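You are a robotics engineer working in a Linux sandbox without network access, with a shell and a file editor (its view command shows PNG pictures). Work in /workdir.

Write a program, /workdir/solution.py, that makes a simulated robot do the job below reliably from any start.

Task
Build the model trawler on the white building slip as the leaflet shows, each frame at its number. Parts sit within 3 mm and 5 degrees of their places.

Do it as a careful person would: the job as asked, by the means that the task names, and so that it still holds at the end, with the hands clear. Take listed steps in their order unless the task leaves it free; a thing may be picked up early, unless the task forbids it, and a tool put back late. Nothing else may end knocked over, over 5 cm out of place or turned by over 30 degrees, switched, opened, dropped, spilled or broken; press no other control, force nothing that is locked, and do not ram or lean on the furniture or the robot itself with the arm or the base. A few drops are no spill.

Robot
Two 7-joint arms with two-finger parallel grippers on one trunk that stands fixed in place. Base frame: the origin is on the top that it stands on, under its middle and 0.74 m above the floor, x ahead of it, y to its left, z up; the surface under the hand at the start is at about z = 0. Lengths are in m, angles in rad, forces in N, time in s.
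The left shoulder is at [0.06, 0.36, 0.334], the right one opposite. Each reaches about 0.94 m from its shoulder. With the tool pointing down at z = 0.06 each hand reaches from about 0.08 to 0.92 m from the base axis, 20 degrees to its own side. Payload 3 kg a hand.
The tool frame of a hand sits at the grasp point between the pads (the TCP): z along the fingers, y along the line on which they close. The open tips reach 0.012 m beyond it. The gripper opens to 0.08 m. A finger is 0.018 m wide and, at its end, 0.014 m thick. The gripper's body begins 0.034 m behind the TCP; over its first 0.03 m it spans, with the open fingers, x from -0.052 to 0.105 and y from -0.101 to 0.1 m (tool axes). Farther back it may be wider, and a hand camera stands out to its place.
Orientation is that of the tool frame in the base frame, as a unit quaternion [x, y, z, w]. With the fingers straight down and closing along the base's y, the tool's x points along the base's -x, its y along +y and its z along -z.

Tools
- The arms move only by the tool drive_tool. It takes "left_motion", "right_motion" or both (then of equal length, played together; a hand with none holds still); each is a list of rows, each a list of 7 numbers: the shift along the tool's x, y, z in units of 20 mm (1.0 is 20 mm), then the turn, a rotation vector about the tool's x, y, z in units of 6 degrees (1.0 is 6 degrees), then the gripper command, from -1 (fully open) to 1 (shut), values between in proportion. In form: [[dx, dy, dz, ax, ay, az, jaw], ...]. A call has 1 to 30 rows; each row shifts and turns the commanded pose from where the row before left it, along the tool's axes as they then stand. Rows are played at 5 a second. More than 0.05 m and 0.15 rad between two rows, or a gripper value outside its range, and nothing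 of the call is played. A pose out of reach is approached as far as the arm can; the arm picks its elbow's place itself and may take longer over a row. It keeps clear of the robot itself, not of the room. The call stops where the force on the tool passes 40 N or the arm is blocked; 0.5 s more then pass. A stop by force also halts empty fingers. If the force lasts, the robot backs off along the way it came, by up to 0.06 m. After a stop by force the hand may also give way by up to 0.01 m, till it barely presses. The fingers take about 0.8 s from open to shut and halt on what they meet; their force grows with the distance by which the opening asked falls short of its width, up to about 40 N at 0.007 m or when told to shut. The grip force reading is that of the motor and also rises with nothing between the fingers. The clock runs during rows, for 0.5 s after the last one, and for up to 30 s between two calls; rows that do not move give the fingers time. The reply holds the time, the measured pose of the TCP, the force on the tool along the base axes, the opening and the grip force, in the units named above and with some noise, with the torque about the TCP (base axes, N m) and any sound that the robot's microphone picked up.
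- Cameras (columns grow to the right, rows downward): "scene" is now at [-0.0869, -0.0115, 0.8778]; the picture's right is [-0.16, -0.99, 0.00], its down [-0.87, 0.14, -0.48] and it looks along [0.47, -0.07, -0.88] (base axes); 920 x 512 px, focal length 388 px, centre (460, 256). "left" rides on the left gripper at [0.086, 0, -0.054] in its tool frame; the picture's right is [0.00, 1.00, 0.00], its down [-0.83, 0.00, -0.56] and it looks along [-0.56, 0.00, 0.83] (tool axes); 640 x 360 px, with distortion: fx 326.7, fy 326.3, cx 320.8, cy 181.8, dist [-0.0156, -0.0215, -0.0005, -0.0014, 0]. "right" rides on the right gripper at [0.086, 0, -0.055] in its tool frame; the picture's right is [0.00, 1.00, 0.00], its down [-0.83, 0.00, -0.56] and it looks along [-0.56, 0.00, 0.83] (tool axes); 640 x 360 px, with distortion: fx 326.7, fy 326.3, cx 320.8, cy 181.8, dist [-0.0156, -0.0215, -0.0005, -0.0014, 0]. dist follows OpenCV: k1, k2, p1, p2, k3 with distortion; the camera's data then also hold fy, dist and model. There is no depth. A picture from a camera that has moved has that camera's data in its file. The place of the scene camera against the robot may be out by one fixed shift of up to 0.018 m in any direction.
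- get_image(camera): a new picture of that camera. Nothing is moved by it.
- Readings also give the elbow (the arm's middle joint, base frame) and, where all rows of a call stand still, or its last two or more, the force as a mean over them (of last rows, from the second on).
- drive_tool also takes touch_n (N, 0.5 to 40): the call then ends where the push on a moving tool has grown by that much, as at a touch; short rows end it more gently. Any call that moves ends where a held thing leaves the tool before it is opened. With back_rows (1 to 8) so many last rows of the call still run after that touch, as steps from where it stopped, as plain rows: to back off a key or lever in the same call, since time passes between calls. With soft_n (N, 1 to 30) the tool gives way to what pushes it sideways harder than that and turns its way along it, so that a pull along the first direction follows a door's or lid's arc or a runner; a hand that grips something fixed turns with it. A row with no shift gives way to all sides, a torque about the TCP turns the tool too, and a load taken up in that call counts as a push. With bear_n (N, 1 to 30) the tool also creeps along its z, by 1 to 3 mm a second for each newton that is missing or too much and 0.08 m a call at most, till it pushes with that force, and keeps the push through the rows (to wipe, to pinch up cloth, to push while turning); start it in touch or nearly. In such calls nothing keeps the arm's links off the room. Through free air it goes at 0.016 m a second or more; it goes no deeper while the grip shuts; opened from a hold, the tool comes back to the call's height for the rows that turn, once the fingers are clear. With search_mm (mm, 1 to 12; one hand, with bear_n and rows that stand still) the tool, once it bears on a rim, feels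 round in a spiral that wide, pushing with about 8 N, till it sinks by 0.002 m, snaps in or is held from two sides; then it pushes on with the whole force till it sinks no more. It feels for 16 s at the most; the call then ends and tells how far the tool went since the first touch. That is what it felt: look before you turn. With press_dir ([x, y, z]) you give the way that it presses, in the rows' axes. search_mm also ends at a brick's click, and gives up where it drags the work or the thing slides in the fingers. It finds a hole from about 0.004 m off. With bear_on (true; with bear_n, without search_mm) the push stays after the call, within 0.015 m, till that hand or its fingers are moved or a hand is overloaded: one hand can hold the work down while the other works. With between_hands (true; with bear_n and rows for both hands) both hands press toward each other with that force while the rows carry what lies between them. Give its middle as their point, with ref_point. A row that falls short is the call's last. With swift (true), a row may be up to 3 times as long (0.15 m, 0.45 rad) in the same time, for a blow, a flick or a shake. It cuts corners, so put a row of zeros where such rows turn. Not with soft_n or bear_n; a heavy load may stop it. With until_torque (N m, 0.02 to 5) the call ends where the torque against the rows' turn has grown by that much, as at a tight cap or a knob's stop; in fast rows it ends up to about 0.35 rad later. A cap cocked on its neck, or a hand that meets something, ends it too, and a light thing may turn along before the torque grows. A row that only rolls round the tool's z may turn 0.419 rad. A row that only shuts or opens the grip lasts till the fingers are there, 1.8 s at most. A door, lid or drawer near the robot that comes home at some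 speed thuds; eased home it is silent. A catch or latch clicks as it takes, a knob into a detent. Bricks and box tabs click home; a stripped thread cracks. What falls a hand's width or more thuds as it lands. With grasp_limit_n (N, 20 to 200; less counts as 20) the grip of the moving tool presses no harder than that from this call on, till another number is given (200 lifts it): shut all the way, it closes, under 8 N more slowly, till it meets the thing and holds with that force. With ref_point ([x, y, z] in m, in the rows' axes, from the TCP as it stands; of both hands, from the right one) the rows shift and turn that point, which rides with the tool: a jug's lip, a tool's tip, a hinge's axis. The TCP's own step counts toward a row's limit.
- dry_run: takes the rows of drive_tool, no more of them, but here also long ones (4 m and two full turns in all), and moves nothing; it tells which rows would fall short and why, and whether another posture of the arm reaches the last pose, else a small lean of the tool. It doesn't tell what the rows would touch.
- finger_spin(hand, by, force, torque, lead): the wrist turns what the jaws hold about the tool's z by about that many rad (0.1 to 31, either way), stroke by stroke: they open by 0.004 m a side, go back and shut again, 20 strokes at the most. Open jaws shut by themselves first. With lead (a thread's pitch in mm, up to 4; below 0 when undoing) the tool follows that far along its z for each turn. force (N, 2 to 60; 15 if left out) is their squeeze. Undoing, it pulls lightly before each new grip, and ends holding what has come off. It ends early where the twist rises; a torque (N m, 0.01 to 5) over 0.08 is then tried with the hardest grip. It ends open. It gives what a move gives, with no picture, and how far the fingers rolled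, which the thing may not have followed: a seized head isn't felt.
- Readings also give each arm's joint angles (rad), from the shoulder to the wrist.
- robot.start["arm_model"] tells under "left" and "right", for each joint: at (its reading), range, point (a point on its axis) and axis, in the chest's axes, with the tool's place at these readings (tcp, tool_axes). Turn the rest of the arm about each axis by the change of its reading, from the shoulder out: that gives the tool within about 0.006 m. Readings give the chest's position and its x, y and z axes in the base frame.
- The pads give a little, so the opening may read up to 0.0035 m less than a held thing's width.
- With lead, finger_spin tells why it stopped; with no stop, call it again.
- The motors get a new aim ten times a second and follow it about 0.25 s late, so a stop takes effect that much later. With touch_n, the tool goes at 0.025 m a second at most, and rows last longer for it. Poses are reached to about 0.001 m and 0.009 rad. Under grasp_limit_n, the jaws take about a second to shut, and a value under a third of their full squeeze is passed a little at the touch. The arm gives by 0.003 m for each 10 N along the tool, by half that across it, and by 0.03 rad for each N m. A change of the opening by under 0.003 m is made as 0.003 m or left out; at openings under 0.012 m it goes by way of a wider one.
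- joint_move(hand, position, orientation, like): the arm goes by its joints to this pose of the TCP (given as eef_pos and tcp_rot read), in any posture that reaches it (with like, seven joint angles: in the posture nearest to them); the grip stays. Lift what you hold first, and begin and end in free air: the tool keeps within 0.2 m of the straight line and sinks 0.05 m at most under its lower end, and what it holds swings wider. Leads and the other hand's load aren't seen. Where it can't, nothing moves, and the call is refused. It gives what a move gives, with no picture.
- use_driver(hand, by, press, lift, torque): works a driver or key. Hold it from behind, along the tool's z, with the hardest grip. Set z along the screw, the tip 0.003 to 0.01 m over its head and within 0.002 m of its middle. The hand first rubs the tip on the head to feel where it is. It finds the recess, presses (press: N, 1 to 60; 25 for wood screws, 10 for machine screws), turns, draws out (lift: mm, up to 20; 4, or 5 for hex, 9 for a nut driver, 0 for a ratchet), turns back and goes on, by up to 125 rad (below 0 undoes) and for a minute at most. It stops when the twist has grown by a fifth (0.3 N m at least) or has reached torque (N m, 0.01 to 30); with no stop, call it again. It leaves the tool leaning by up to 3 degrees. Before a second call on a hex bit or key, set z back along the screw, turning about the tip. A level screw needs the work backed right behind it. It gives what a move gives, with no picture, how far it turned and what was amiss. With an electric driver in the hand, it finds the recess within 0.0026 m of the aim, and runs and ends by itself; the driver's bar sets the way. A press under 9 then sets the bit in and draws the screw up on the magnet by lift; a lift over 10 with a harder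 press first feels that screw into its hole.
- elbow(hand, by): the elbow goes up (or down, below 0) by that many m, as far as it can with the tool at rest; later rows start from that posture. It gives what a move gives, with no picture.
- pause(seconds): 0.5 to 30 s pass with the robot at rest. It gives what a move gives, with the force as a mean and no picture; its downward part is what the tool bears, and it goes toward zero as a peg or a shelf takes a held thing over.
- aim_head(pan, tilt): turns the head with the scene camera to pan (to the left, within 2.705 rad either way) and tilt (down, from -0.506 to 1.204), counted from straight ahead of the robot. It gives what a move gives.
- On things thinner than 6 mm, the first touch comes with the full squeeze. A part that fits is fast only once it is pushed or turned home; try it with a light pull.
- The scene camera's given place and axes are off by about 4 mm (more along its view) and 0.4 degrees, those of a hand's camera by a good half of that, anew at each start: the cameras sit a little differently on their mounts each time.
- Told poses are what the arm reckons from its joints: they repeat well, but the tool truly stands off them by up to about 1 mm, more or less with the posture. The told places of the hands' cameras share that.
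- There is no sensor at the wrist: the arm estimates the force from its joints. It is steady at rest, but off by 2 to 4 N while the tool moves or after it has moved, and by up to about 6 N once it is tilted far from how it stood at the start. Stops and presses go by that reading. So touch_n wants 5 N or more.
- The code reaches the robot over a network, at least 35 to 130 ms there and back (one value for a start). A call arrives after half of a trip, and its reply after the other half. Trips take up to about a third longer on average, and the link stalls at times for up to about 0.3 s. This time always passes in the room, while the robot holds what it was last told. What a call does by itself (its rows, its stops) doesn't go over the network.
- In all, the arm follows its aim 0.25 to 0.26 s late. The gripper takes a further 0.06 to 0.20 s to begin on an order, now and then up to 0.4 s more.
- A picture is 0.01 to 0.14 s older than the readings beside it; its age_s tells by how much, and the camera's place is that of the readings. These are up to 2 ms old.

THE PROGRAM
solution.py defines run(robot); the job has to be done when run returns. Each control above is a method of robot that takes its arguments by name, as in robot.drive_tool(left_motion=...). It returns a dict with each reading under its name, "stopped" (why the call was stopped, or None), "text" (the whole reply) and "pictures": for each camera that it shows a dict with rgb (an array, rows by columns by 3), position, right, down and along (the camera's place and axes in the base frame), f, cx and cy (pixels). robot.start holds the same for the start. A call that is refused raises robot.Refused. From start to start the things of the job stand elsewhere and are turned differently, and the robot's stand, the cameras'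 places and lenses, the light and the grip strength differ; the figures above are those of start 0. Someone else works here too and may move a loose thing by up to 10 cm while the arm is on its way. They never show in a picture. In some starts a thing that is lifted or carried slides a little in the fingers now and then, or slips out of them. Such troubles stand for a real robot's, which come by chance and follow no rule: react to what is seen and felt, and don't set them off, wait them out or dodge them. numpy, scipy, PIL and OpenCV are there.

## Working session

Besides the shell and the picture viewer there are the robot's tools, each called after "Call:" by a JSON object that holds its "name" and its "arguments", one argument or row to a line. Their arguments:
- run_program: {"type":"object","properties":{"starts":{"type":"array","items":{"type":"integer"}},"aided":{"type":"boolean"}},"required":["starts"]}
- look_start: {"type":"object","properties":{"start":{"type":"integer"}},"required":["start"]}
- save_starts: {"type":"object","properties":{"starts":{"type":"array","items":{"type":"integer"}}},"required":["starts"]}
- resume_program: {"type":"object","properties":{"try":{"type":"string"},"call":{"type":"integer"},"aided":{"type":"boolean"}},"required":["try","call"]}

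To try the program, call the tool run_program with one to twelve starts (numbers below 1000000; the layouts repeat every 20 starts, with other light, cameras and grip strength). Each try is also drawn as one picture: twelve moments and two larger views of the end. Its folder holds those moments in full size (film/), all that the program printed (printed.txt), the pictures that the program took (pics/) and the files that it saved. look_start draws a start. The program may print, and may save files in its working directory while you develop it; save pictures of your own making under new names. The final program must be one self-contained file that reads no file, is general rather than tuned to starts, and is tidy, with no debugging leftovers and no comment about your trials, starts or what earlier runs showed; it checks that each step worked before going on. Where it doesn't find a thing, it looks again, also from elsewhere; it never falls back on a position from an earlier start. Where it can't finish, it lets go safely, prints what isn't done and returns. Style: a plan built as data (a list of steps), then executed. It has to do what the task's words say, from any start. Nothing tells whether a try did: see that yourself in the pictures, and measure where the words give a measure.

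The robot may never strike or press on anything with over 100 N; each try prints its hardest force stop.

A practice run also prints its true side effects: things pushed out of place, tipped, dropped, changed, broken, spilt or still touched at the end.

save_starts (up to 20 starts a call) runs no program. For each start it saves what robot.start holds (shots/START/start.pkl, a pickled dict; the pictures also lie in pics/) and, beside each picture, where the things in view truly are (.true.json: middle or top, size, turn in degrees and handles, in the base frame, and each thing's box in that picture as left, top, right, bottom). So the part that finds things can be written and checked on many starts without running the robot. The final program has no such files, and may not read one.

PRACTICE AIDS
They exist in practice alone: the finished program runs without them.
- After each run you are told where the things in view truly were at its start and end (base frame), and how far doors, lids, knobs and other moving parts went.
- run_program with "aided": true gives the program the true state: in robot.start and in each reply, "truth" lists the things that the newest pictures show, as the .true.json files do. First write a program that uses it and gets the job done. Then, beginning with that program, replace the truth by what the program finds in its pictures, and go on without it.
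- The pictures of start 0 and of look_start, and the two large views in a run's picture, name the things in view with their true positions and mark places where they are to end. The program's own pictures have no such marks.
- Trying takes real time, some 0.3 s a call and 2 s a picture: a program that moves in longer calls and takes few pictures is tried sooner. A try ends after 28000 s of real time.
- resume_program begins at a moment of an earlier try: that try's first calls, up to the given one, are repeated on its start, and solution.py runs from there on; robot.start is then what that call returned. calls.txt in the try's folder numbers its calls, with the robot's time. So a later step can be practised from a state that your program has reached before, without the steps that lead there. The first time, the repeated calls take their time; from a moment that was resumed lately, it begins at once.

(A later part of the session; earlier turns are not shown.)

View /workdir/dev/a.png

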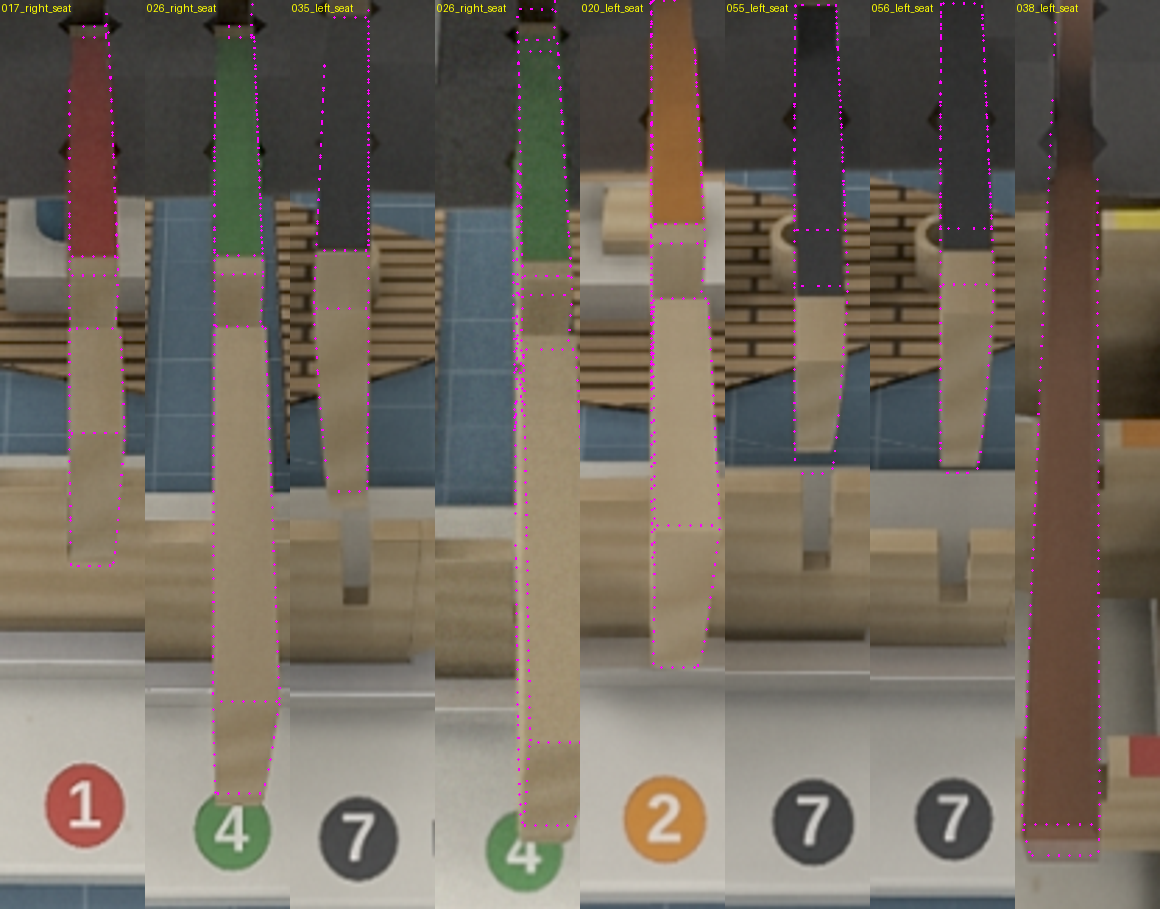

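```bash
cd /workdir/dev; wc -l src/*.py *.py; cat build.sh; cat src/00_head.py src/10_shapes.py
```

```text
   100 src/00_head.py
   288 src/10_shapes.py
   322 src/20_vision.py
   154 src/30_search.py
    64 src/40_arm.py
   205 src/50_hand.py
    85 src/60_parts.py
   192 src/70_site.py
   186 src/80_work.py
    41 src/90_plan.py
    67 debug.py
   114 dv.py
    28 e1.py
    37 e2.py
    35 e3.py
    52 e4.py
    41 e5.py
    49 e6.py
    92 e7.py
    10 e8.py
    49 fake.py
     8 kin0.py
    21 lg.py
    82 mlib.py
    21 mont.py
     4 q.py
    29 t1.py
    15 t2.py
    47 t3.py
    21 t4.py
    14 t5.py
     5 u1.py
    24 u10.py
    13 u11.py
    15 u12.py
    13 u13.py
     9 u2.py
    11 u3.py
    12 u4.py
    16 u5.py
    20 u6.py
    25 u7.py
    10 u8.py
    12 u9.py
    48 vis0.py
    17 w1.py
    17 w2.py
    12 w3.py
    14 w4.py
     7 w5.py
    34 x1.py
    43 xlib.py
  2850 total
#!/bin/bash
# build.sh [final]
cd /workdir/dev
if [ "$1" = final ]; then cat src/*.py > ../solution.py; else (cat src/*.py debug.py; echo '_hook()'; [ -n "$1" ] && cat $1) > ../solution.py; fi
python3 -c "compile(open('/workdir/solution.py').read(),'s','exec')"; wc -l ../solution.py
"""Builds the model trawler on its slip with two arms and their hand cameras.

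Lengths are in mm, angles in degrees unless said otherwise, poses are 4x4
matrices. Boat axes: x to the bow, y to port, z up from the top of the slip.
"""
import itertools
import math
from dataclasses import dataclass, field
from functools import cached_property

import cv2
import numpy as np
from scipy.ndimage import gaussian_filter1d, maximum_filter1d
from scipy.spatial.transform import Rotation

RNG = np.random.default_rng(0)
EX, EY, EZ = np.eye(3)
DOWN = np.diag([-1.0, 1.0, -1.0])


class Trouble(Exception):
    """Something did not work; the step may be tried again."""


# ---------------------------------------------------------------- geometry

def pose(p=(0, 0, 0), R=np.eye(3)):
    T = np.eye(4)
    T[:3, :3], T[:3, 3] = R, p
    return T


def poses(p, R):
    T = np.tile(np.eye(4), (len(p), 1, 1))
    T[:, :3, :3], T[:, :3, 3] = R, p
    return T


def rot(axis, angle):
    return Rotation.from_rotvec(np.asarray(axis, float) * math.radians(angle)).as_matrix()


def rotvec(R):
    return np.degrees(Rotation.from_matrix(R).as_rotvec())


def from_rotvec(v):
    return Rotation.from_rotvec(np.radians(v)).as_matrix()


def inv(T):
    return pose(-T[:3, :3].T @ T[:3, 3], T[:3, :3].T)


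def apply(T, points):
    return np.asarray(points, float) @ T[:3, :3].T + T[:3, 3]


def apply_each(many, points):
    return points @ many[:, :3, :3].transpose(0, 2, 1) + many[:, None, :3, 3]


def shifted(T, by):
    T = T.copy()
    T[..., :3, 3] += by
    return T


def turned(T, R, about):
    return pose(about, R) @ pose(-about) @ T


def turn_onto(a, b):
    """The least rotation that takes one direction into another."""
    return Rotation.align_vectors([b], [a])[0].as_matrix()


def wrap(angle):
    return (angle + 180) % 360 - 180


def nudge(x):
    """The pose for three shifts and a rotation vector."""
    return pose(x[:3], from_rotvec(x[3:]))


def gap(A, B):
    """Distance and angle between two poses."""
    return np.linalg.norm(A[:3, 3] - B[:3, 3]), np.linalg.norm(rotvec(A[:3, :3] @ B[:3, :3].T))


def unit(v):
    return v / (np.linalg.norm(v, axis=-1, keepdims=True) + 1e-12)


def tool_down(yaw, pitch=0.0):
    """Tool axes; at yaw 0 the camera is on the robot's side, and pitch raises it."""
    return rot(EZ, yaw) @ rot(EY, pitch) @ DOWN


# ------------------------------------------------------------------ shapes

# A paint's tints (log red/green, log blue/green) run from pale to full, with a scatter around that line.
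# Its log brightness against white lies between the last two numbers.
PAINTS = {
    "mat": ((-0.22, 0.18), (-0.30, 0.22), 0.025, -1.5, -0.5),
    "white": ((0.01, -0.04), (-0.01, 0.03), 0.025, -0.8, 0.1),
    "wood": ((0.09, -0.15), (0.16, -0.33), 0.025, -1.6, -0.1),
    "deck": ((0.17, -0.22), (0.24, -0.38), 0.025, -1.5, -0.3),
    "brown": ((0.17, -0.01), (0.42, -0.24), 0.035, -2.2, -0.5),
    "spar": ((0.27, -0.31), (0.38, -0.54), 0.030, -1.5, -0.8),
    "navy": ((-0.30, 0.21), (-0.52, 0.29), 0.025, -1.7, -0.7),
    "brass": ((0.14, -0.40), (0.22, -0.78), 0.030, -1.3, -0.2),
    "glass": ((-0.03, 0.02), (-0.20, 0.16), 0.025, -1.6, -1.0),
    "door": ((0.08, -0.06), (0.20, -0.14), 0.025, -1.8, -1.1),
    "black": ((0.00, 0.00), (-0.04, 0.06), 0.025, -2.2, -0.9),
    "red": ((0.30, 0.00), (1.05, -0.11), 0.035, -1.3, -0.3),
    "orange": ((0.26, -0.20), (0.50, -0.85), 0.045, -1.0, -0.1),
    "yellow": ((0.06, -0.42), (0.12, -1.30), 0.025, -1.3, -0.1),
    "green": ((-0.15, -0.14), (-0.57, -0.60), 0.040, -1.3, -0.3),
    "blue": ((-0.27, 0.28), (-0.64, 0.45), 0.025, -1.1, -0.2),
    "purple": ((0.09, 0.20), (0.40, 0.70), 0.035, -1.1, -0.2),
}
PAINT_NO = {name: i for i, name in enumerate(PAINTS)}
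UNKNOWN = PAINT_NO[None] = len(PAINTS)
LABELS = ("red", "orange", "yellow", "green", "blue", "purple", "black")


def rect(a0, a1, b0, b1):
    return [(a0, b0), (a1, b0), (a1, b1), (a0, b1)]


def circle(a, b, radius, n=16):
    return [(a + radius * math.cos(t), b + radius * math.sin(t)) for t in np.arange(n) * 2 * math.pi / n]


def mirrored(half, axis):
    """Closes an outline of which one half is given."""
    half = np.array(half, float)
    other = half[::-1].copy()
    other[:, axis] *= -1
    return np.vstack([half, other])


def lifted(outline, axis, level):
    return np.insert(np.array(outline, float), axis, level, axis=1)


def area_vector(corners):
    return np.cross(corners, np.roll(corners, -1, 0)).sum(0) / 2


class Shape:
    """A rigid thing as painted flat faces with their edges."""

    def __init__(self):
        self.faces, self.edges, self.solid = [], [], []

    def _face(self, corners, outward, paint, solid):
        normal = unit(area_vector(corners))
        self.faces.append((corners, normal * np.sign(normal @ outward), PAINT_NO[paint]))
        self.solid.append(solid)
        return len(self.faces) - 1

    def loft(self, low, high, paint):
        """The solid between two outlines with matching corners."""
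        up = unit(area_vector(low))
        if up @ (high[0] - low[0]) < 0:
            low, high, up = low[::-1], high[::-1], -up
        bottom, top = self._face(low, -up, paint, True), self._face(high, up, paint, True)
        pairs = list(zip(range(len(low)), np.roll(range(len(low)), -1)))
        sides = [self._face(np.array([low[i], low[j], high[j], high[i]]),
                            np.cross(low[j] - low[i], up), paint, True) for i, j in pairs]
        for i, j in pairs:
            self.edges += [(low[i], low[j], bottom, sides[i]), (high[i], high[j], top, sides[i]),
                           (low[j], high[j], sides[i], sides[j])]
        return self

    def prism(self, outline, axis, low, high, paint):
        return self.loft(lifted(outline, axis, low), lifted(outline, axis, high), paint)

    def box(self, x0, x1, y0, y1, z0, z1, paint):
        return self.prism(rect(x0, x1, y0, y1), 2, z0, z1, paint)

    def patch(self, outline, axis, level, side, paint):
        """A sticker, window or hole on a face that looks along side * axis."""
        corners = lifted(outline, axis, level + 0.05 * side)
        face = self._face(corners, side * np.eye(3)[axis], paint, False)
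        self.edges += [(a, b, face, face) for a, b in zip(corners, np.roll(corners, -1, 0))]
        return self

    @cached_property
    def table(self):
        """Corners, each face's first corner, normals, edge ends, edge faces and which edges are sharp."""
        corners = np.vstack([f[0] for f in self.faces])
        starts = np.cumsum([0] + [len(f[0]) for f in self.faces])
        normals = np.array([f[1] for f in self.faces])
        ends = np.array([e[:2] for e in self.edges])
        sides = np.array([e[2:] for e in self.edges])
        sharp = (sides[:, 0] == sides[:, 1]) | ((normals[sides[:, 0]] * normals[sides[:, 1]]).sum(1) < 0.75)
        return corners, starts, normals, ends, sides, sharp

    @cached_property
    def outline(self):
        """Points along the solid's edges."""
        points = np.vstack([a + np.linspace(0, 1, 2 + int(np.linalg.norm(b - a) / 6))[:, None] * (b - a)
                            for a, b, face, _ in self.edges if self.solid[face]])
        return points[np.unique(np.floor(points / 3.9), axis=0, return_index=True)[1]]

    @cached_property
    def middle(self):
        return (self.outline.min(0) + self.outline.max(0)) / 2

    @cached_property
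    def radius(self):
        return np.linalg.norm(self.outline - self.middle, axis=1).max()

    @cached_property
    def dabs(self):
        """Sample points of the painted surface with normals, paints and weights; small faces and rare paints count more."""
        rows = []
        for i, (corners, normal, paint) in enumerate(self.faces):
            area = np.linalg.norm(area_vector(corners))
            if paint == UNKNOWN or area < 1:
                continue
            points = grid_over(corners, normal)
            points = points[lies_on(points, corners, normal)]
            share = area / max(len(points), 1)
            for j, (other, other_normal, _) in enumerate(self.faces):
                if j != i and (self.solid[i] or j > i and not self.solid[j]) and abs(normal @ other_normal) > 0.999:
                    points = points[~lies_on(points, other, other_normal)]
            rows += [(*p, *normal, paint, share, share / math.sqrt(max(area, 100))) for p in points]
        rows = np.array(rows)
        paints, areas, chances = rows[:, 6].astype(int), rows[:, 7], rows[:, 8]
        chances /= np.sqrt(np.bincount(paints, chances))[paints]
        weights = areas / chances / np.sqrt(np.bincount(paints, areas))[paints]
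        pick = np.searchsorted(np.cumsum(chances) / chances.sum(), (np.arange(180) + 0.5) / 180)
        return rows[pick, :3], rows[pick, 3:6], paints[pick], weights[pick] / weights[pick].sum()


def flat_outline(corners, normal):
    """A face's corners in its own plane, with the plane's axes."""
    along = unit(corners[1] - corners[0])
    axes = np.array([along, np.cross(normal, along)])
    return ((corners - corners[0]) @ axes.T).astype(np.float32), axes


def grid_over(corners, normal, count=233):
    """Evenly spread points over the rectangle around a face."""
    outline, axes = flat_outline(corners, normal)
    shares = np.c_[(np.arange(count) + 0.5) / count, np.arange(count) * 0.618034 % 1]
    return (outline.min(0) + shares * np.ptp(outline, axis=0)) @ axes + corners[0]


def lies_on(points, corners, normal):
    outline, axes = flat_outline(corners, normal)
    on = np.abs((points - corners[0]) @ normal) < 0.2
    on[on] = [cv2.pointPolygonTest(outline, p, False) > 0 for p in ((points[on] - corners[0]) @ axes.T).tolist()]
    return on


STATIONS = [-110 + 40 * k for k in range(7)]
TABS = (-130, -10, 30, 150)
PLUG, HATCH, SOCKET = -50.8, 65.0, 113.3
FUNNEL = -41.4  # from the plug
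SHEER = 60.0    # height of the tops of keel, frames and stringers over the slip
PLAY = 0.4      # clearance on each side of a joint
SLOT = 2 + PLAY
FRAMES = ((34, 36, 4.0), (43, 44, 4.0), (50, 48, 4.0), (54, 48, 4.0), (47, 48, 4.0), (38, 48, 3.0), (22, 46, 2.3))


def board_shape():
    return Shape().box(-380, 380, -180, 180, -10, 0, None).patch(rect(-380, 380, -180, 180), 2, 0, 1, "mat")


def leaflet_shape():
    """The sheet, facing -x, with its two large pictures of the boat. Origin: the middle of its foot."""
    s = Shape().box(0, 3, -210, 210, 0, 300, None)
    s.patch([(-24, 38), (-24, 62), (-45, 71), (-104, 79), (-150, 70), (-196, 50), (-150, 29), (-104, 21), (-45, 28)],
            0, 0, -1, "deck")
    s.patch([(148, 77), (135, 85), (95, 77), (60, 58), (48, 46), (75, 47), (135, 68)], 0, 0, -1, "deck")
    return s.patch(rect(-85, -63, 39, 61), 0, -0.1, -1, "navy").patch(rect(-145, -124, 40, 60), 0, -0.1, -1, "navy")


def slip_shape():
    s = Shape().box(-170, 170, -45, 45, -16, 0, "white").box(-147.5, 147.5, -8.8, 8.8, 0, 10, "white")
    s.patch(rect(-140.5, 140.5, -SLOT, SLOT), 2, 10, 1, None)
    for x, label in zip(STATIONS, LABELS):
        s.patch(circle(x, -33, 7.4), 2, 0, 1, label)
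    return s


def keel_shape():
    """Origin: the middle of the top edge."""
    cuts = [(x, [(SLOT, 0), (SLOT, -24), (-SLOT, -24), (-SLOT, 0)]) for x in STATIONS]
    cuts += [(x, [(5, 0), (5, 5.5), (3.5, 7), (-3.5, 7), (-5, 5.5), (-5, 0)]) for x in TABS]
    top = [(x + dx, z) for x, cut in sorted(cuts, reverse=True) for dx, z in cut]
    outline = [(-140, -60), (140, -60), (140, -48), (160, -30), (175, 0)] + top + [(-140, 0)]
    return Shape().prism(outline, 1, -2, 2, "wood")


def frame_shape(k):
    """Origin: the middle of the top edge."""
    half, height, power = FRAMES[k]
    side = [(half * math.sin(t) ** (2 / power), -height * math.cos(t) ** (2 / power))
            for t in np.radians([3, 10, 22, 35, 48, 60, 72, 83])]
    notch = [(23.9, 0), (23.9, -10), (18.1, -10), (18.1, 0)] if k < 6 else []
    s = Shape().prism(mirrored([(SLOT, -24), (SLOT, -height)] + side + [(half, 0)] + notch, 0), 0, -2, 2, "wood")
    s.patch(rect(-2, 2, -16, 16), 2, 0, 1, LABELS[k])
    for face in (-1, 1):
        s.patch(circle(0, -11, 7.5), 0, 2 * face, face, LABELS[k])
    return s


def stringer_shape():
    """Origin: its centre."""
    return Shape().box(-112.5, 112.5, -2.5, 2.5, -5, 5, "brown")


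def deck_shape(half_outline, tabs, origin):
    s = Shape().prism(mirrored(half_outline, 1) - (origin, 0), 2, 0, 4, "deck")
    for x in tabs:
        s.patch(rect(x - origin - 5 - PLAY, x - origin + 5 + PLAY, -SLOT, SLOT), 2, 4, 1, None)
    return s


def aft_deck_shape():
    """Origin: the underside below the plug for the wheelhouse."""
    s = deck_shape([(-143, 22), (-110, 37), (-70, 45.5), (-30, 52), (9.2, 53.7)], TABS[:2], PLUG)
    s.box(-57.4, 22.8, -20, 20, 4, 18, "white").prism(circle(FUNNEL, 0, 8), 2, 18, 42.5, "navy")
    s.box(-11.8, 11.8, -10, 10, 18, 23.5, "wood")
    return s.loft(lifted(rect(-11.8, 11.8, -10, 10), 2, 23.5), lifted(rect(-10.3, 10.3, -8.5, 8.5), 2, 25), "wood")


def fore_deck_shape():
    """Origin: the underside below the hatch."""
    s = deck_shape([(11, 54.8), (50, 50), (90, 41), (130, 26), (178, 3)], TABS[2:], HATCH)
    s.box(-19, 19, -18, 18, 4, 18.5, "navy").prism(circle(SOCKET - HATCH, 0, 8), 2, 4, 20, "wood")
    return s.patch(circle(SOCKET - HATCH, 0, 5.4), 2, 20, 1, None)


def wheelhouse_shape():
    """Origin: 17 mm above the middle of its foot."""
    s = Shape().box(-18, 18, -18, 18, -17, 13, "white").box(-21, 21, -20, 20, 13, 15.7, "navy")
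    s.prism(circle(10, 0, 2.6, 8), 2, 15.7, 20.7, "brass").patch(rect(-12.5, 12.5, -10.5, 10.5), 2, -17, -1, None)
    for y in (-11.2, 0, 11.2):
        s.patch(rect(y - 4.5, y + 4.5, -0.3, 9.5), 0, 18, 1, "glass")
    for side in (-1, 1):
        s.patch(rect(1.2, 14, -0.3, 9.5), 1, 18 * side, side, "glass")
        s.patch(rect(-14, -3, -14, 9.5), 1, 18 * side, side, "door")
    return s


def mast_shape():
    """Origin: 62 mm above its foot."""
    s = Shape()
    profile = [(-0.5, 4, "spar"), (15.5, 4, "spar"), (16, 5, "spar"), (52, 5, "spar"), (84.5, 3.5, "white"),
               (85, 4.3, "white"), (89, 4.3, "white"), (91.5, 2.2, None)]
    for (z0, r0, paint), (z1, r1, _) in zip(profile, profile[1:]):
        s.loft(lifted(circle(0, 0, r0), 2, z0 - 62), lifted(circle(0, 0, r1), 2, z1 - 62), paint)
    return s


def finger_shape():
    """What the camera sees of the finger on the tool's +y side, its pad at y = 0."""
    s = Shape().box(-9.5, 9.5, 0, 9, -7, 9.5, "black").box(-9.5, 9.5, 9, 14.5, -7, 9.5, None)
    s.loft(lifted(rect(-10, 10, 1, 16), 2, -5), lifted(rect(-11, 11, 1, 27), 2, -22), None)
    return s.box(-11, 11, 1, 28, -36, -22, None)


def blocks(*boxes):
    s = Shape()
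    for box in boxes:
        s.box(*box, "wood")
    return s


FINGER = finger_shape()
KEEL_STAND = blocks(*[(x - 10, x + 10, y - 3, y + 3, -60, -46) for x in (-80, 80) for y in (-5.5, 5.5)])
FRAME_STAND = blocks((-12, -SLOT, -2, 2, -50, -10), (SLOT, 12, -2, 2, -50, -10), (-SLOT, SLOT, -2, 2, -50, -24))
STRINGER_STAND = blocks(*[(x - 6, x + 6, y - 2.5, y + 2.5, -10, 1) for x in (-79, 79) for y in (-5.7, 5.7)])
MAST_STAND = blocks((-11, 11, -11, 11, -62, -48))


@dataclass(eq=False)
class Thing:
    shape: Shape
    pose: np.ndarray = None
```

```bash
cd /workdir/dev; cat src/20_vision.py
```

```text
# ------------------------------------------------------------------ vision

NEAR = 8.0  # nothing nearer to the lens is drawn


def clipped(corners):
    """The part of a polygon (camera axes) that lies beyond NEAR."""
    kept = []
    for a, b in zip(corners, np.roll(corners, -1, 0)):
        if a[2] >= NEAR:
            kept.append(a)
        if (a[2] >= NEAR) != (b[2] >= NEAR):
            kept.append(a + (b - a) * (NEAR - a[2]) / (b[2] - a[2]))
    return np.array(kept)


class Camera:
    """What is learnt about one hand camera: its true place on its mount and its colour cast."""

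    def __init__(self):
        self.offset = np.eye(4)
        self.casts = []

    @property
    def cast(self):
        return np.median(self.casts[:6], axis=0)


class Lens:
    """A pinhole camera that can draw things."""

    def __init__(self, place, focal, centre, size):
        self.told, self.fingers = place, []
        self.focal, self.centre, self.size = np.array(focal), np.array(centre), np.array(size)

    @property
    def pose(self):
        return self.told

    def pixels(self, points):
        """Picture places of points in camera axes."""
        return points[..., :2] / np.maximum(points[..., 2:], 1e-3) * self.focal + self.centre

    def inside(self, px, margin=0):
        return ((px >= margin) & (px <= self.size - 1 - margin)).all(-1)

    def shows(self, shape, T):
        return self.inside(self.pixels(apply(inv(self.pose) @ T, shape.outline))).mean() > 0.15

    def index(self, px):
        px = np.clip(np.rint(px), 0, self.size - 1).astype(np.intp)
        return px[..., 1], px[..., 0]

    def render(self, things, under=None):
        """Inverse depth, paint and face number of each pixel, drawn over an earlier rendering if one is given."""
        if under is None:
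            shape = tuple(self.size[::-1])
            under = np.zeros(shape, np.float32), np.full(shape, UNKNOWN, np.int8), np.zeros(shape, np.int32)
            things = self.fingers + list(things)
        nearness, paints, faces = (layer.copy() for layer in under)
        number = faces.max()
        for thing in things:
            T = inv(self.pose) @ thing.pose
            corners, starts, normals = thing.shape.table[:3]
            corners, normals = apply(T, corners), normals @ T[:3, :3].T
            offsets = (corners[starts[:-1]] * normals).sum(1)
            for i in np.flatnonzero(offsets < -1e-3):
                polygon = corners[starts[i]:starts[i + 1]]
                if polygon[:, 2].min() < NEAR:
                    polygon = clipped(polygon)
                    if len(polygon) < 3:
                        continue
                px = self.pixels(polygon)
                low = np.maximum(np.floor(px.min(0)), 0).astype(int)
                high = np.minimum(np.ceil(px.max(0)) + 1, self.size).astype(int)
                if (high <= low).any():
                    continue
                mask = np.zeros(tuple((high - low)[::-1]), np.uint8)
                cv2.fillPoly(mask, [np.rint((px - low) * 16).astype(np.int32)], 1, shift=4)
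                slope = normals[i] / offsets[i]
                x, y = ((np.arange(low[k], high[k]) - self.centre[k]) / self.focal[k] * slope[k] for k in (0, 1))
                near = np.clip(y[:, None] + x + slope[2], 1 / polygon[:, 2].max(), 1 / polygon[:, 2].min())
                window = np.s_[low[1]:high[1], low[0]:high[0]]
                front = (mask > 0) & (near > nearness[window])
                nearness[window][front] = near[front]
                paints[window][front] = thing.shape.faces[i][2]
                faces[window][front] = number + 1 + i
            number += len(normals)
        return nearness, paints, faces


class View(Lens):
    """One undistorted picture from a hand camera."""

    def __init__(self, picture, camera, hand_pose, opening):
        axes = Rotation.from_matrix(np.array([picture[k] for k in ("right", "down", "along")], float).T)
        rgb = np.asarray(picture["rgb"], np.float32)
        super().__init__(pose(np.array(picture["position"]) * 1000, axes.as_matrix()),
                         (picture["f"], picture.get("fy", picture["f"])), (picture["cx"], picture["cy"]),
                         rgb.shape[1::-1])
        self.camera, self.hand_pose = camera, hand_pose
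        K = np.array([[self.focal[0], 0, self.centre[0]], [0, self.focal[1], self.centre[1]], [0, 0, 1]])
        maps = cv2.initUndistortRectifyMap(K, np.array(picture.get("dist", [0] * 5), float), None, K,
                                           tuple(self.size), cv2.CV_32FC1)
        self.rgb = np.clip(cv2.remap(rgb, *maps, cv2.INTER_CUBIC, borderMode=cv2.BORDER_REPLICATE), 0, 255)
        self.fingers = [Thing(FINGER, hand_pose @ pose(R=rot(EZ, turn)) @ pose((0, opening / 2, 0)))
                        for turn in (0, 180)]
        tint = self._tint()[::3, ::3].reshape(-1, 3)
        grey = tint[np.abs(tint[:, :2]).max(1) < 0.22]
        if len(grey) > 100:
            camera.casts.append(np.median(grey[grey[:, 2] >= np.median(grey[:, 2]), :2], axis=0))

    def _tint(self):
        logs = np.log(cv2.GaussianBlur(self.rgb, (0, 0), 0.7) + 4)
        return np.dstack([logs[..., 0] - logs[..., 1], logs[..., 2] - logs[..., 1], logs.mean(2)])

    @property
    def pose(self):
        return self.told @ self.camera.offset

    @cached_property
    def tint(self):
        """Tints without the colour cast; brightness against white, judged by the lightest pixels or the mat."""
        tint = self._tint() - np.float32([*self.camera.cast, 0])
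        mat = tint[..., 2][np.abs(tint[..., :2] - np.mean(PAINTS["mat"][:2], 0)).max(2) < 0.05]
        tint[..., 2] -= max(np.percentile(tint[..., 2], 97), np.percentile(mat, 75) + 0.6 if len(mat) > 5000 else 0)
        return tint

    @cached_property
    def misfit(self):
        """For each paint, how much worse than the best paint it fits each pixel; last, an unknown paint."""
        a, b, light = self.tint.transpose(2, 0, 1).copy()
        costs = []
        for (a0, b0), (a1, b1), radius, dark, bright in PAINTS.values():
            da, db = a1 - a0, b1 - b0
            share = np.clip(((a - a0) * da + (b - b0) * db) / (da * da + db * db), 0, 1)
            off = ((a - a0 - share * da) ** 2 + (b - b0 - share * db) ** 2) / radius ** 2
            costs.append(3 * np.log1p((off + ((light - np.clip(light, dark, bright)) / 0.15) ** 2) / 4))
        costs = np.array(costs)
        costs -= costs.min(0)
        return np.concatenate([costs, np.full_like(costs[:1], 1.0)]).astype(np.float16)

    def edge_points(self, thing, layers):
        """Points on the thing's visible edges (camera axes), their picture normals and the paints on both sides."""
        T = inv(self.pose) @ thing.pose
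        corners, starts, normals, ends, sides, sharp = thing.shape.table
        facing = ((apply(T, corners[starts[:-1]]) * (normals @ T[:3, :3].T)).sum(1) < 0)[sides]
        ends = apply(T, ends[(facing[:, 0] != facing[:, 1]) | (facing[:, 0] & sharp)])
        length = np.linalg.norm(ends[:, 1] - ends[:, 0], axis=1)
        counts = np.ceil(length * self.focal[0] / np.maximum(ends[..., 2].min(1), 40) / 2).astype(int)
        edge = np.repeat(np.arange(len(ends)), counts)
        share = (np.arange(len(edge)) - np.repeat(np.cumsum(counts) - counts, counts) + 0.5) / counts[edge]
        along = (ends[:, 1] - ends[:, 0])[edge]
        points = ends[edge, 0] + share[:, None] * along
        px = self.pixels(points)
        step = self.pixels(points + along / counts[edge, None] * 0.01) - px
        travelled = np.cumsum(np.minimum(np.linalg.norm(step, axis=1) * 100, 4)) // 4
        across = unit(step)[:, ::-1] * (1, -1)
        nearness, paints, faces = layers
        a, b = self.index(px - 1.6 * across), self.index(px + 1.6 * across)
        behind = 1 / np.maximum(np.minimum.reduce([nearness[a], nearness[b], nearness[self.index(px)]]), 1e-6)
        hidden = points[:, 2] > 1 / np.maximum(nearness[self.index(px)], 1e-6) + 10
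        keep = (np.diff(travelled, prepend=-1) > 0) & (points[:, 2] > NEAR) & self.inside(px, 3)
        keep &= (faces[a] != faces[b]) & (points[:, 2] < behind + 1.0) & ~hidden
        return points[keep], across[keep], paints[a][keep], paints[b][keep]

    def profiles(self, px, across, paint_a, paint_b, reach):
        """Across each edge point, in half pixels: the picture's slope and how much it looks like that edge."""
        steps = np.arange(-2 * reach - 4, 2 * reach + 5) / 2
        line = px[:, None] + steps[:, None] * across[:, None]
        beside = across[:, None, ::-1] * (1, -1)
        rgb = sum(cv2.remap(self.rgb, *np.float32(line + k * beside).transpose(2, 0, 1), cv2.INTER_LINEAR,
                            borderMode=cv2.BORDER_REPLICATE) for k in (-1.2, 0, 1.2)) / 3
        opponent = rgb @ np.float32([[0.2, 1, 0], [0.2, -1, -1], [0.2, 0, 1]])
        slope = np.linalg.norm(gaussian_filter1d(opponent, 1.4, axis=1, order=1), axis=2)
        contrast = slope / (gaussian_filter1d(rgb.mean(2), 4, axis=1) + 25)
        ridge = slope / (maximum_filter1d(slope, 7, axis=1) + 1e-6)
        index = self.index(line)
        like_a, like_b = (np.exp(-0.5 * self.misfit[(paint[:, None], *index)].astype(np.float32))
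                          for paint in (paint_a, paint_b))

        def gate(like, like_other, paint, other, side):
            here, there = (np.s_[:, :-8], np.s_[:, 8:])[::side]
            known = (paint != UNKNOWN)[:, None]
            open_side = 1 - 0.6 * like_other[here] * (other != UNKNOWN)[:, None]
            return 0.15 + 0.85 * np.where(known, like[here], open_side)

        gates = gate(like_a, like_b, paint_a, paint_b, 1) * gate(like_b, like_a, paint_b, paint_a, -1)
        score = (contrast ** 2 / (contrast ** 2 + 0.012 ** 2) * ridge ** 4)[:, 4:-4] * gates
        return slope[:, 4:-4], score * self.inside(line[:, 4:-4], 1)

    def jacobian(self, points, across, frame):
        """Pixels that edge points move across their edges per mm and degree of a nudge in the given frame."""
        F = inv(self.pose) @ frame
        lens = across * self.focal / points[:, 2:]
        push = np.c_[lens, -(lens * points[:, :2]).sum(1) / points[:, 2]]
        return np.c_[push @ F[:3, :3], np.radians(np.cross(points - F[:3, 3], push) @ F[:3, :3])]


def best_shift(J, slope, score, start, spread):
    """The parameters, with a prior around zero, that lay the edge points best on the edges in their profiles.

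    The profiles were taken at `start`. Also returns the share of the points that found an edge,
    in which those count more that tell more about the parameters.
    """
    count, width = score.shape
    reach, rows = (width - 1) / 4, np.arange(count)
    J, start = J * spread, start / spread
    weight = min(1.0, 40 / count)

    def cell(x):
        return np.clip(np.rint(((x - start) @ J.T + reach) * 2), 0, width - 1).astype(np.intp)

    crowd = start[None]
    for blur in (reach / 2, reach / 3, reach / 5, 0.9, 0.6):
        merit = np.log(0.1 + gaussian_filter1d(maximum_filter1d(score, 1 + 2 * int(blur), axis=1), blur, axis=1))
        merit[:, [0, -1]] = np.log(0.1)
        stride = np.linalg.cholesky(np.linalg.inv(np.eye(len(start)) + J.T @ J / count / blur ** 2))
        crowd = np.vstack([crowd, crowd[RNG.integers(len(crowd), size=700)]
                           + RNG.normal(size=(700, len(start))) @ stride.T * RNG.uniform(0.2, 1, (700, 1))])
        total = weight * merit[rows, cell(crowd)].sum(1) - (crowd ** 2).sum(1) / 2
        crowd = crowd[np.argsort(-total)[:12]]
    x = crowd[0]
    peaks = np.pad((slope[:, 1:-1] >= slope[:, :-2]) & (slope[:, 1:-1] > slope[:, 2:]), ((0, 0), (1, 1)))
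    places = np.arange(width) / 2 - reach
    for blur in (1.0, 0.8, 0.6, 0.6, 0.6):
        expected = J @ (x - start)
        pull = score * peaks / (1 + ((places - expected[:, None]) / blur) ** 2) ** 2
        k = np.clip(pull.argmax(1), 1, width - 2)
        before, top, after = slope[rows, k - 1], slope[rows, k], slope[rows, k + 1]
        found = places[k] + np.clip((after - before) / (4 * (2 * top - before - after) + 1e-9), -0.3, 0.3)
        w = pull[rows, k] * weight / 0.5 ** 2
        information = np.eye(len(x)) + J.T @ (J * w[:, None])
        x = np.linalg.solve(information, J.T @ (w * (found + J @ start)))
    support = np.minimum(1, 2.5 * score[rows, k]) * peaks[rows, k] * (np.abs(found - J @ (x - start)) < 1.2)
    leverage = (J @ np.linalg.inv(np.eye(len(x)) + J.T @ J) * J).sum(1)
    return x * spread, float(np.average(support, weights=leverage + leverage.mean() / 2))


@dataclass
class Fit:
    pose: np.ndarray
    change: np.ndarray = field(default_factory=lambda: np.zeros(6))
    support: float = 0.0    # share of the expected edges that the pictures show
    match: float = 0.0      # how well the pixels have the expected paints, 0 to 1
    points: int = 0
    square: bool = False    # it was taken to lie flat in one of its rests

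    @property
    def merit(self):
        return (self.support + 0.06 * self.square) * math.sqrt(self.match)

    @property
    def sound(self):
        return self.support > 0.42 and self.match > 0.4 and self.points >= 30


def edge_evidence(view, things, under, reach):
    """Edge points of the things in one view with their normals and profiles; None if too few show."""
    layers = view.render(things, under)
    points, across, a, b = (np.concatenate(x) for x in zip(*(view.edge_points(t, layers) for t in things)))
    if len(points) < 6:
        return None
    pick = RNG.permutation(len(points))[:700]
    points, across = points[pick], across[pick]
    return (points, across, *view.profiles(view.pixels(points), across, a[pick], b[pick], reach))


def paint_match(views, unders, things):
    """How well the things' paints show where they should: the mean over the paints, the worst counted twice."""
    sums = np.zeros((2, UNKNOWN + 1))
    for view, under in zip(views, unders):
        _, paints, faces = view.render(things, under)
        rows, columns = np.nonzero(faces > under[2].max())
        paint = paints[rows, columns]
        like = np.exp(-0.5 * view.misfit[paint, rows, columns].astype(np.float32))
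        sums += [np.bincount(paint, w, UNKNOWN + 1) for w in (like, None)]
    shown = sums[1, :UNKNOWN] >= 25
    if not shown.any():
        return 0.0
    shares = sums[0, :UNKNOWN][shown] / sums[1, :UNKNOWN][shown]
    return float(np.r_[shares, shares.min()].mean())


def fit(things, views, scene, frame, spread, reaches=(12, 5, 3)):
    """Moves the things as one body, by a nudge of `frame` within `spread`, onto their edges in the views.

    The scene holds what else is known to stand there. The result's pose is that of the moved frame.
    """
    spread = np.maximum(np.asarray(spread, float), 1e-3)
    unders = [view.render(scene) for view in views]
    x, result = np.zeros(6), Fit(frame)

    def moved():
        return [Thing(t.shape, frame @ nudge(x) @ inv(frame) @ t.pose) for t in things]

    for reach in reaches:
        pivot = pose(apply(frame, x[:3]), frame[:3, :3])
        seen = [(view, edge_evidence(view, moved(), under, reach)) for view, under in zip(views, unders)]
        seen = [(view.jacobian(e[0], e[1], pivot), e[2], e[3]) for view, e in seen if e]
        if not seen:
            return Fit(frame)
        x, support = best_shift(*(np.concatenate(column) for column in zip(*seen)), x, spread)
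        result = Fit(frame @ nudge(x), x, support, points=sum(len(J) for J, _, _ in seen))
    result.match = paint_match(views, unders, moved())
    return result


def calibrate(camera, views, slip, scene):
    """Finds the camera's true place on its mount from views of the slip; returns the slip's pose for that hand."""
    spread = np.array([3, 3, 3, 0.3, 0.3, 0.3, 6, 6, 0.5, 0.15, 0.1, 1.5])
    start, x = slip.pose, np.zeros(12)
    for reach in (16, 8, 4, 3):
        camera.offset, here = nudge(x[:6]), Thing(slip.shape, start @ nudge(x[6:]))
        seen = [(view, edge_evidence(view, [here], view.render(scene), reach)) for view in views]
        seen = [(np.c_[-view.jacobian(e[0], e[1], view.pose), view.jacobian(e[0], e[1], here.pose)], e[2], e[3])
                for view, e in seen if e]
        x, support = best_shift(*(np.concatenate(column) for column in zip(*seen)), x, spread)
    camera.offset = nudge(x[:6])
    return start @ nudge(x[6:]), support
```

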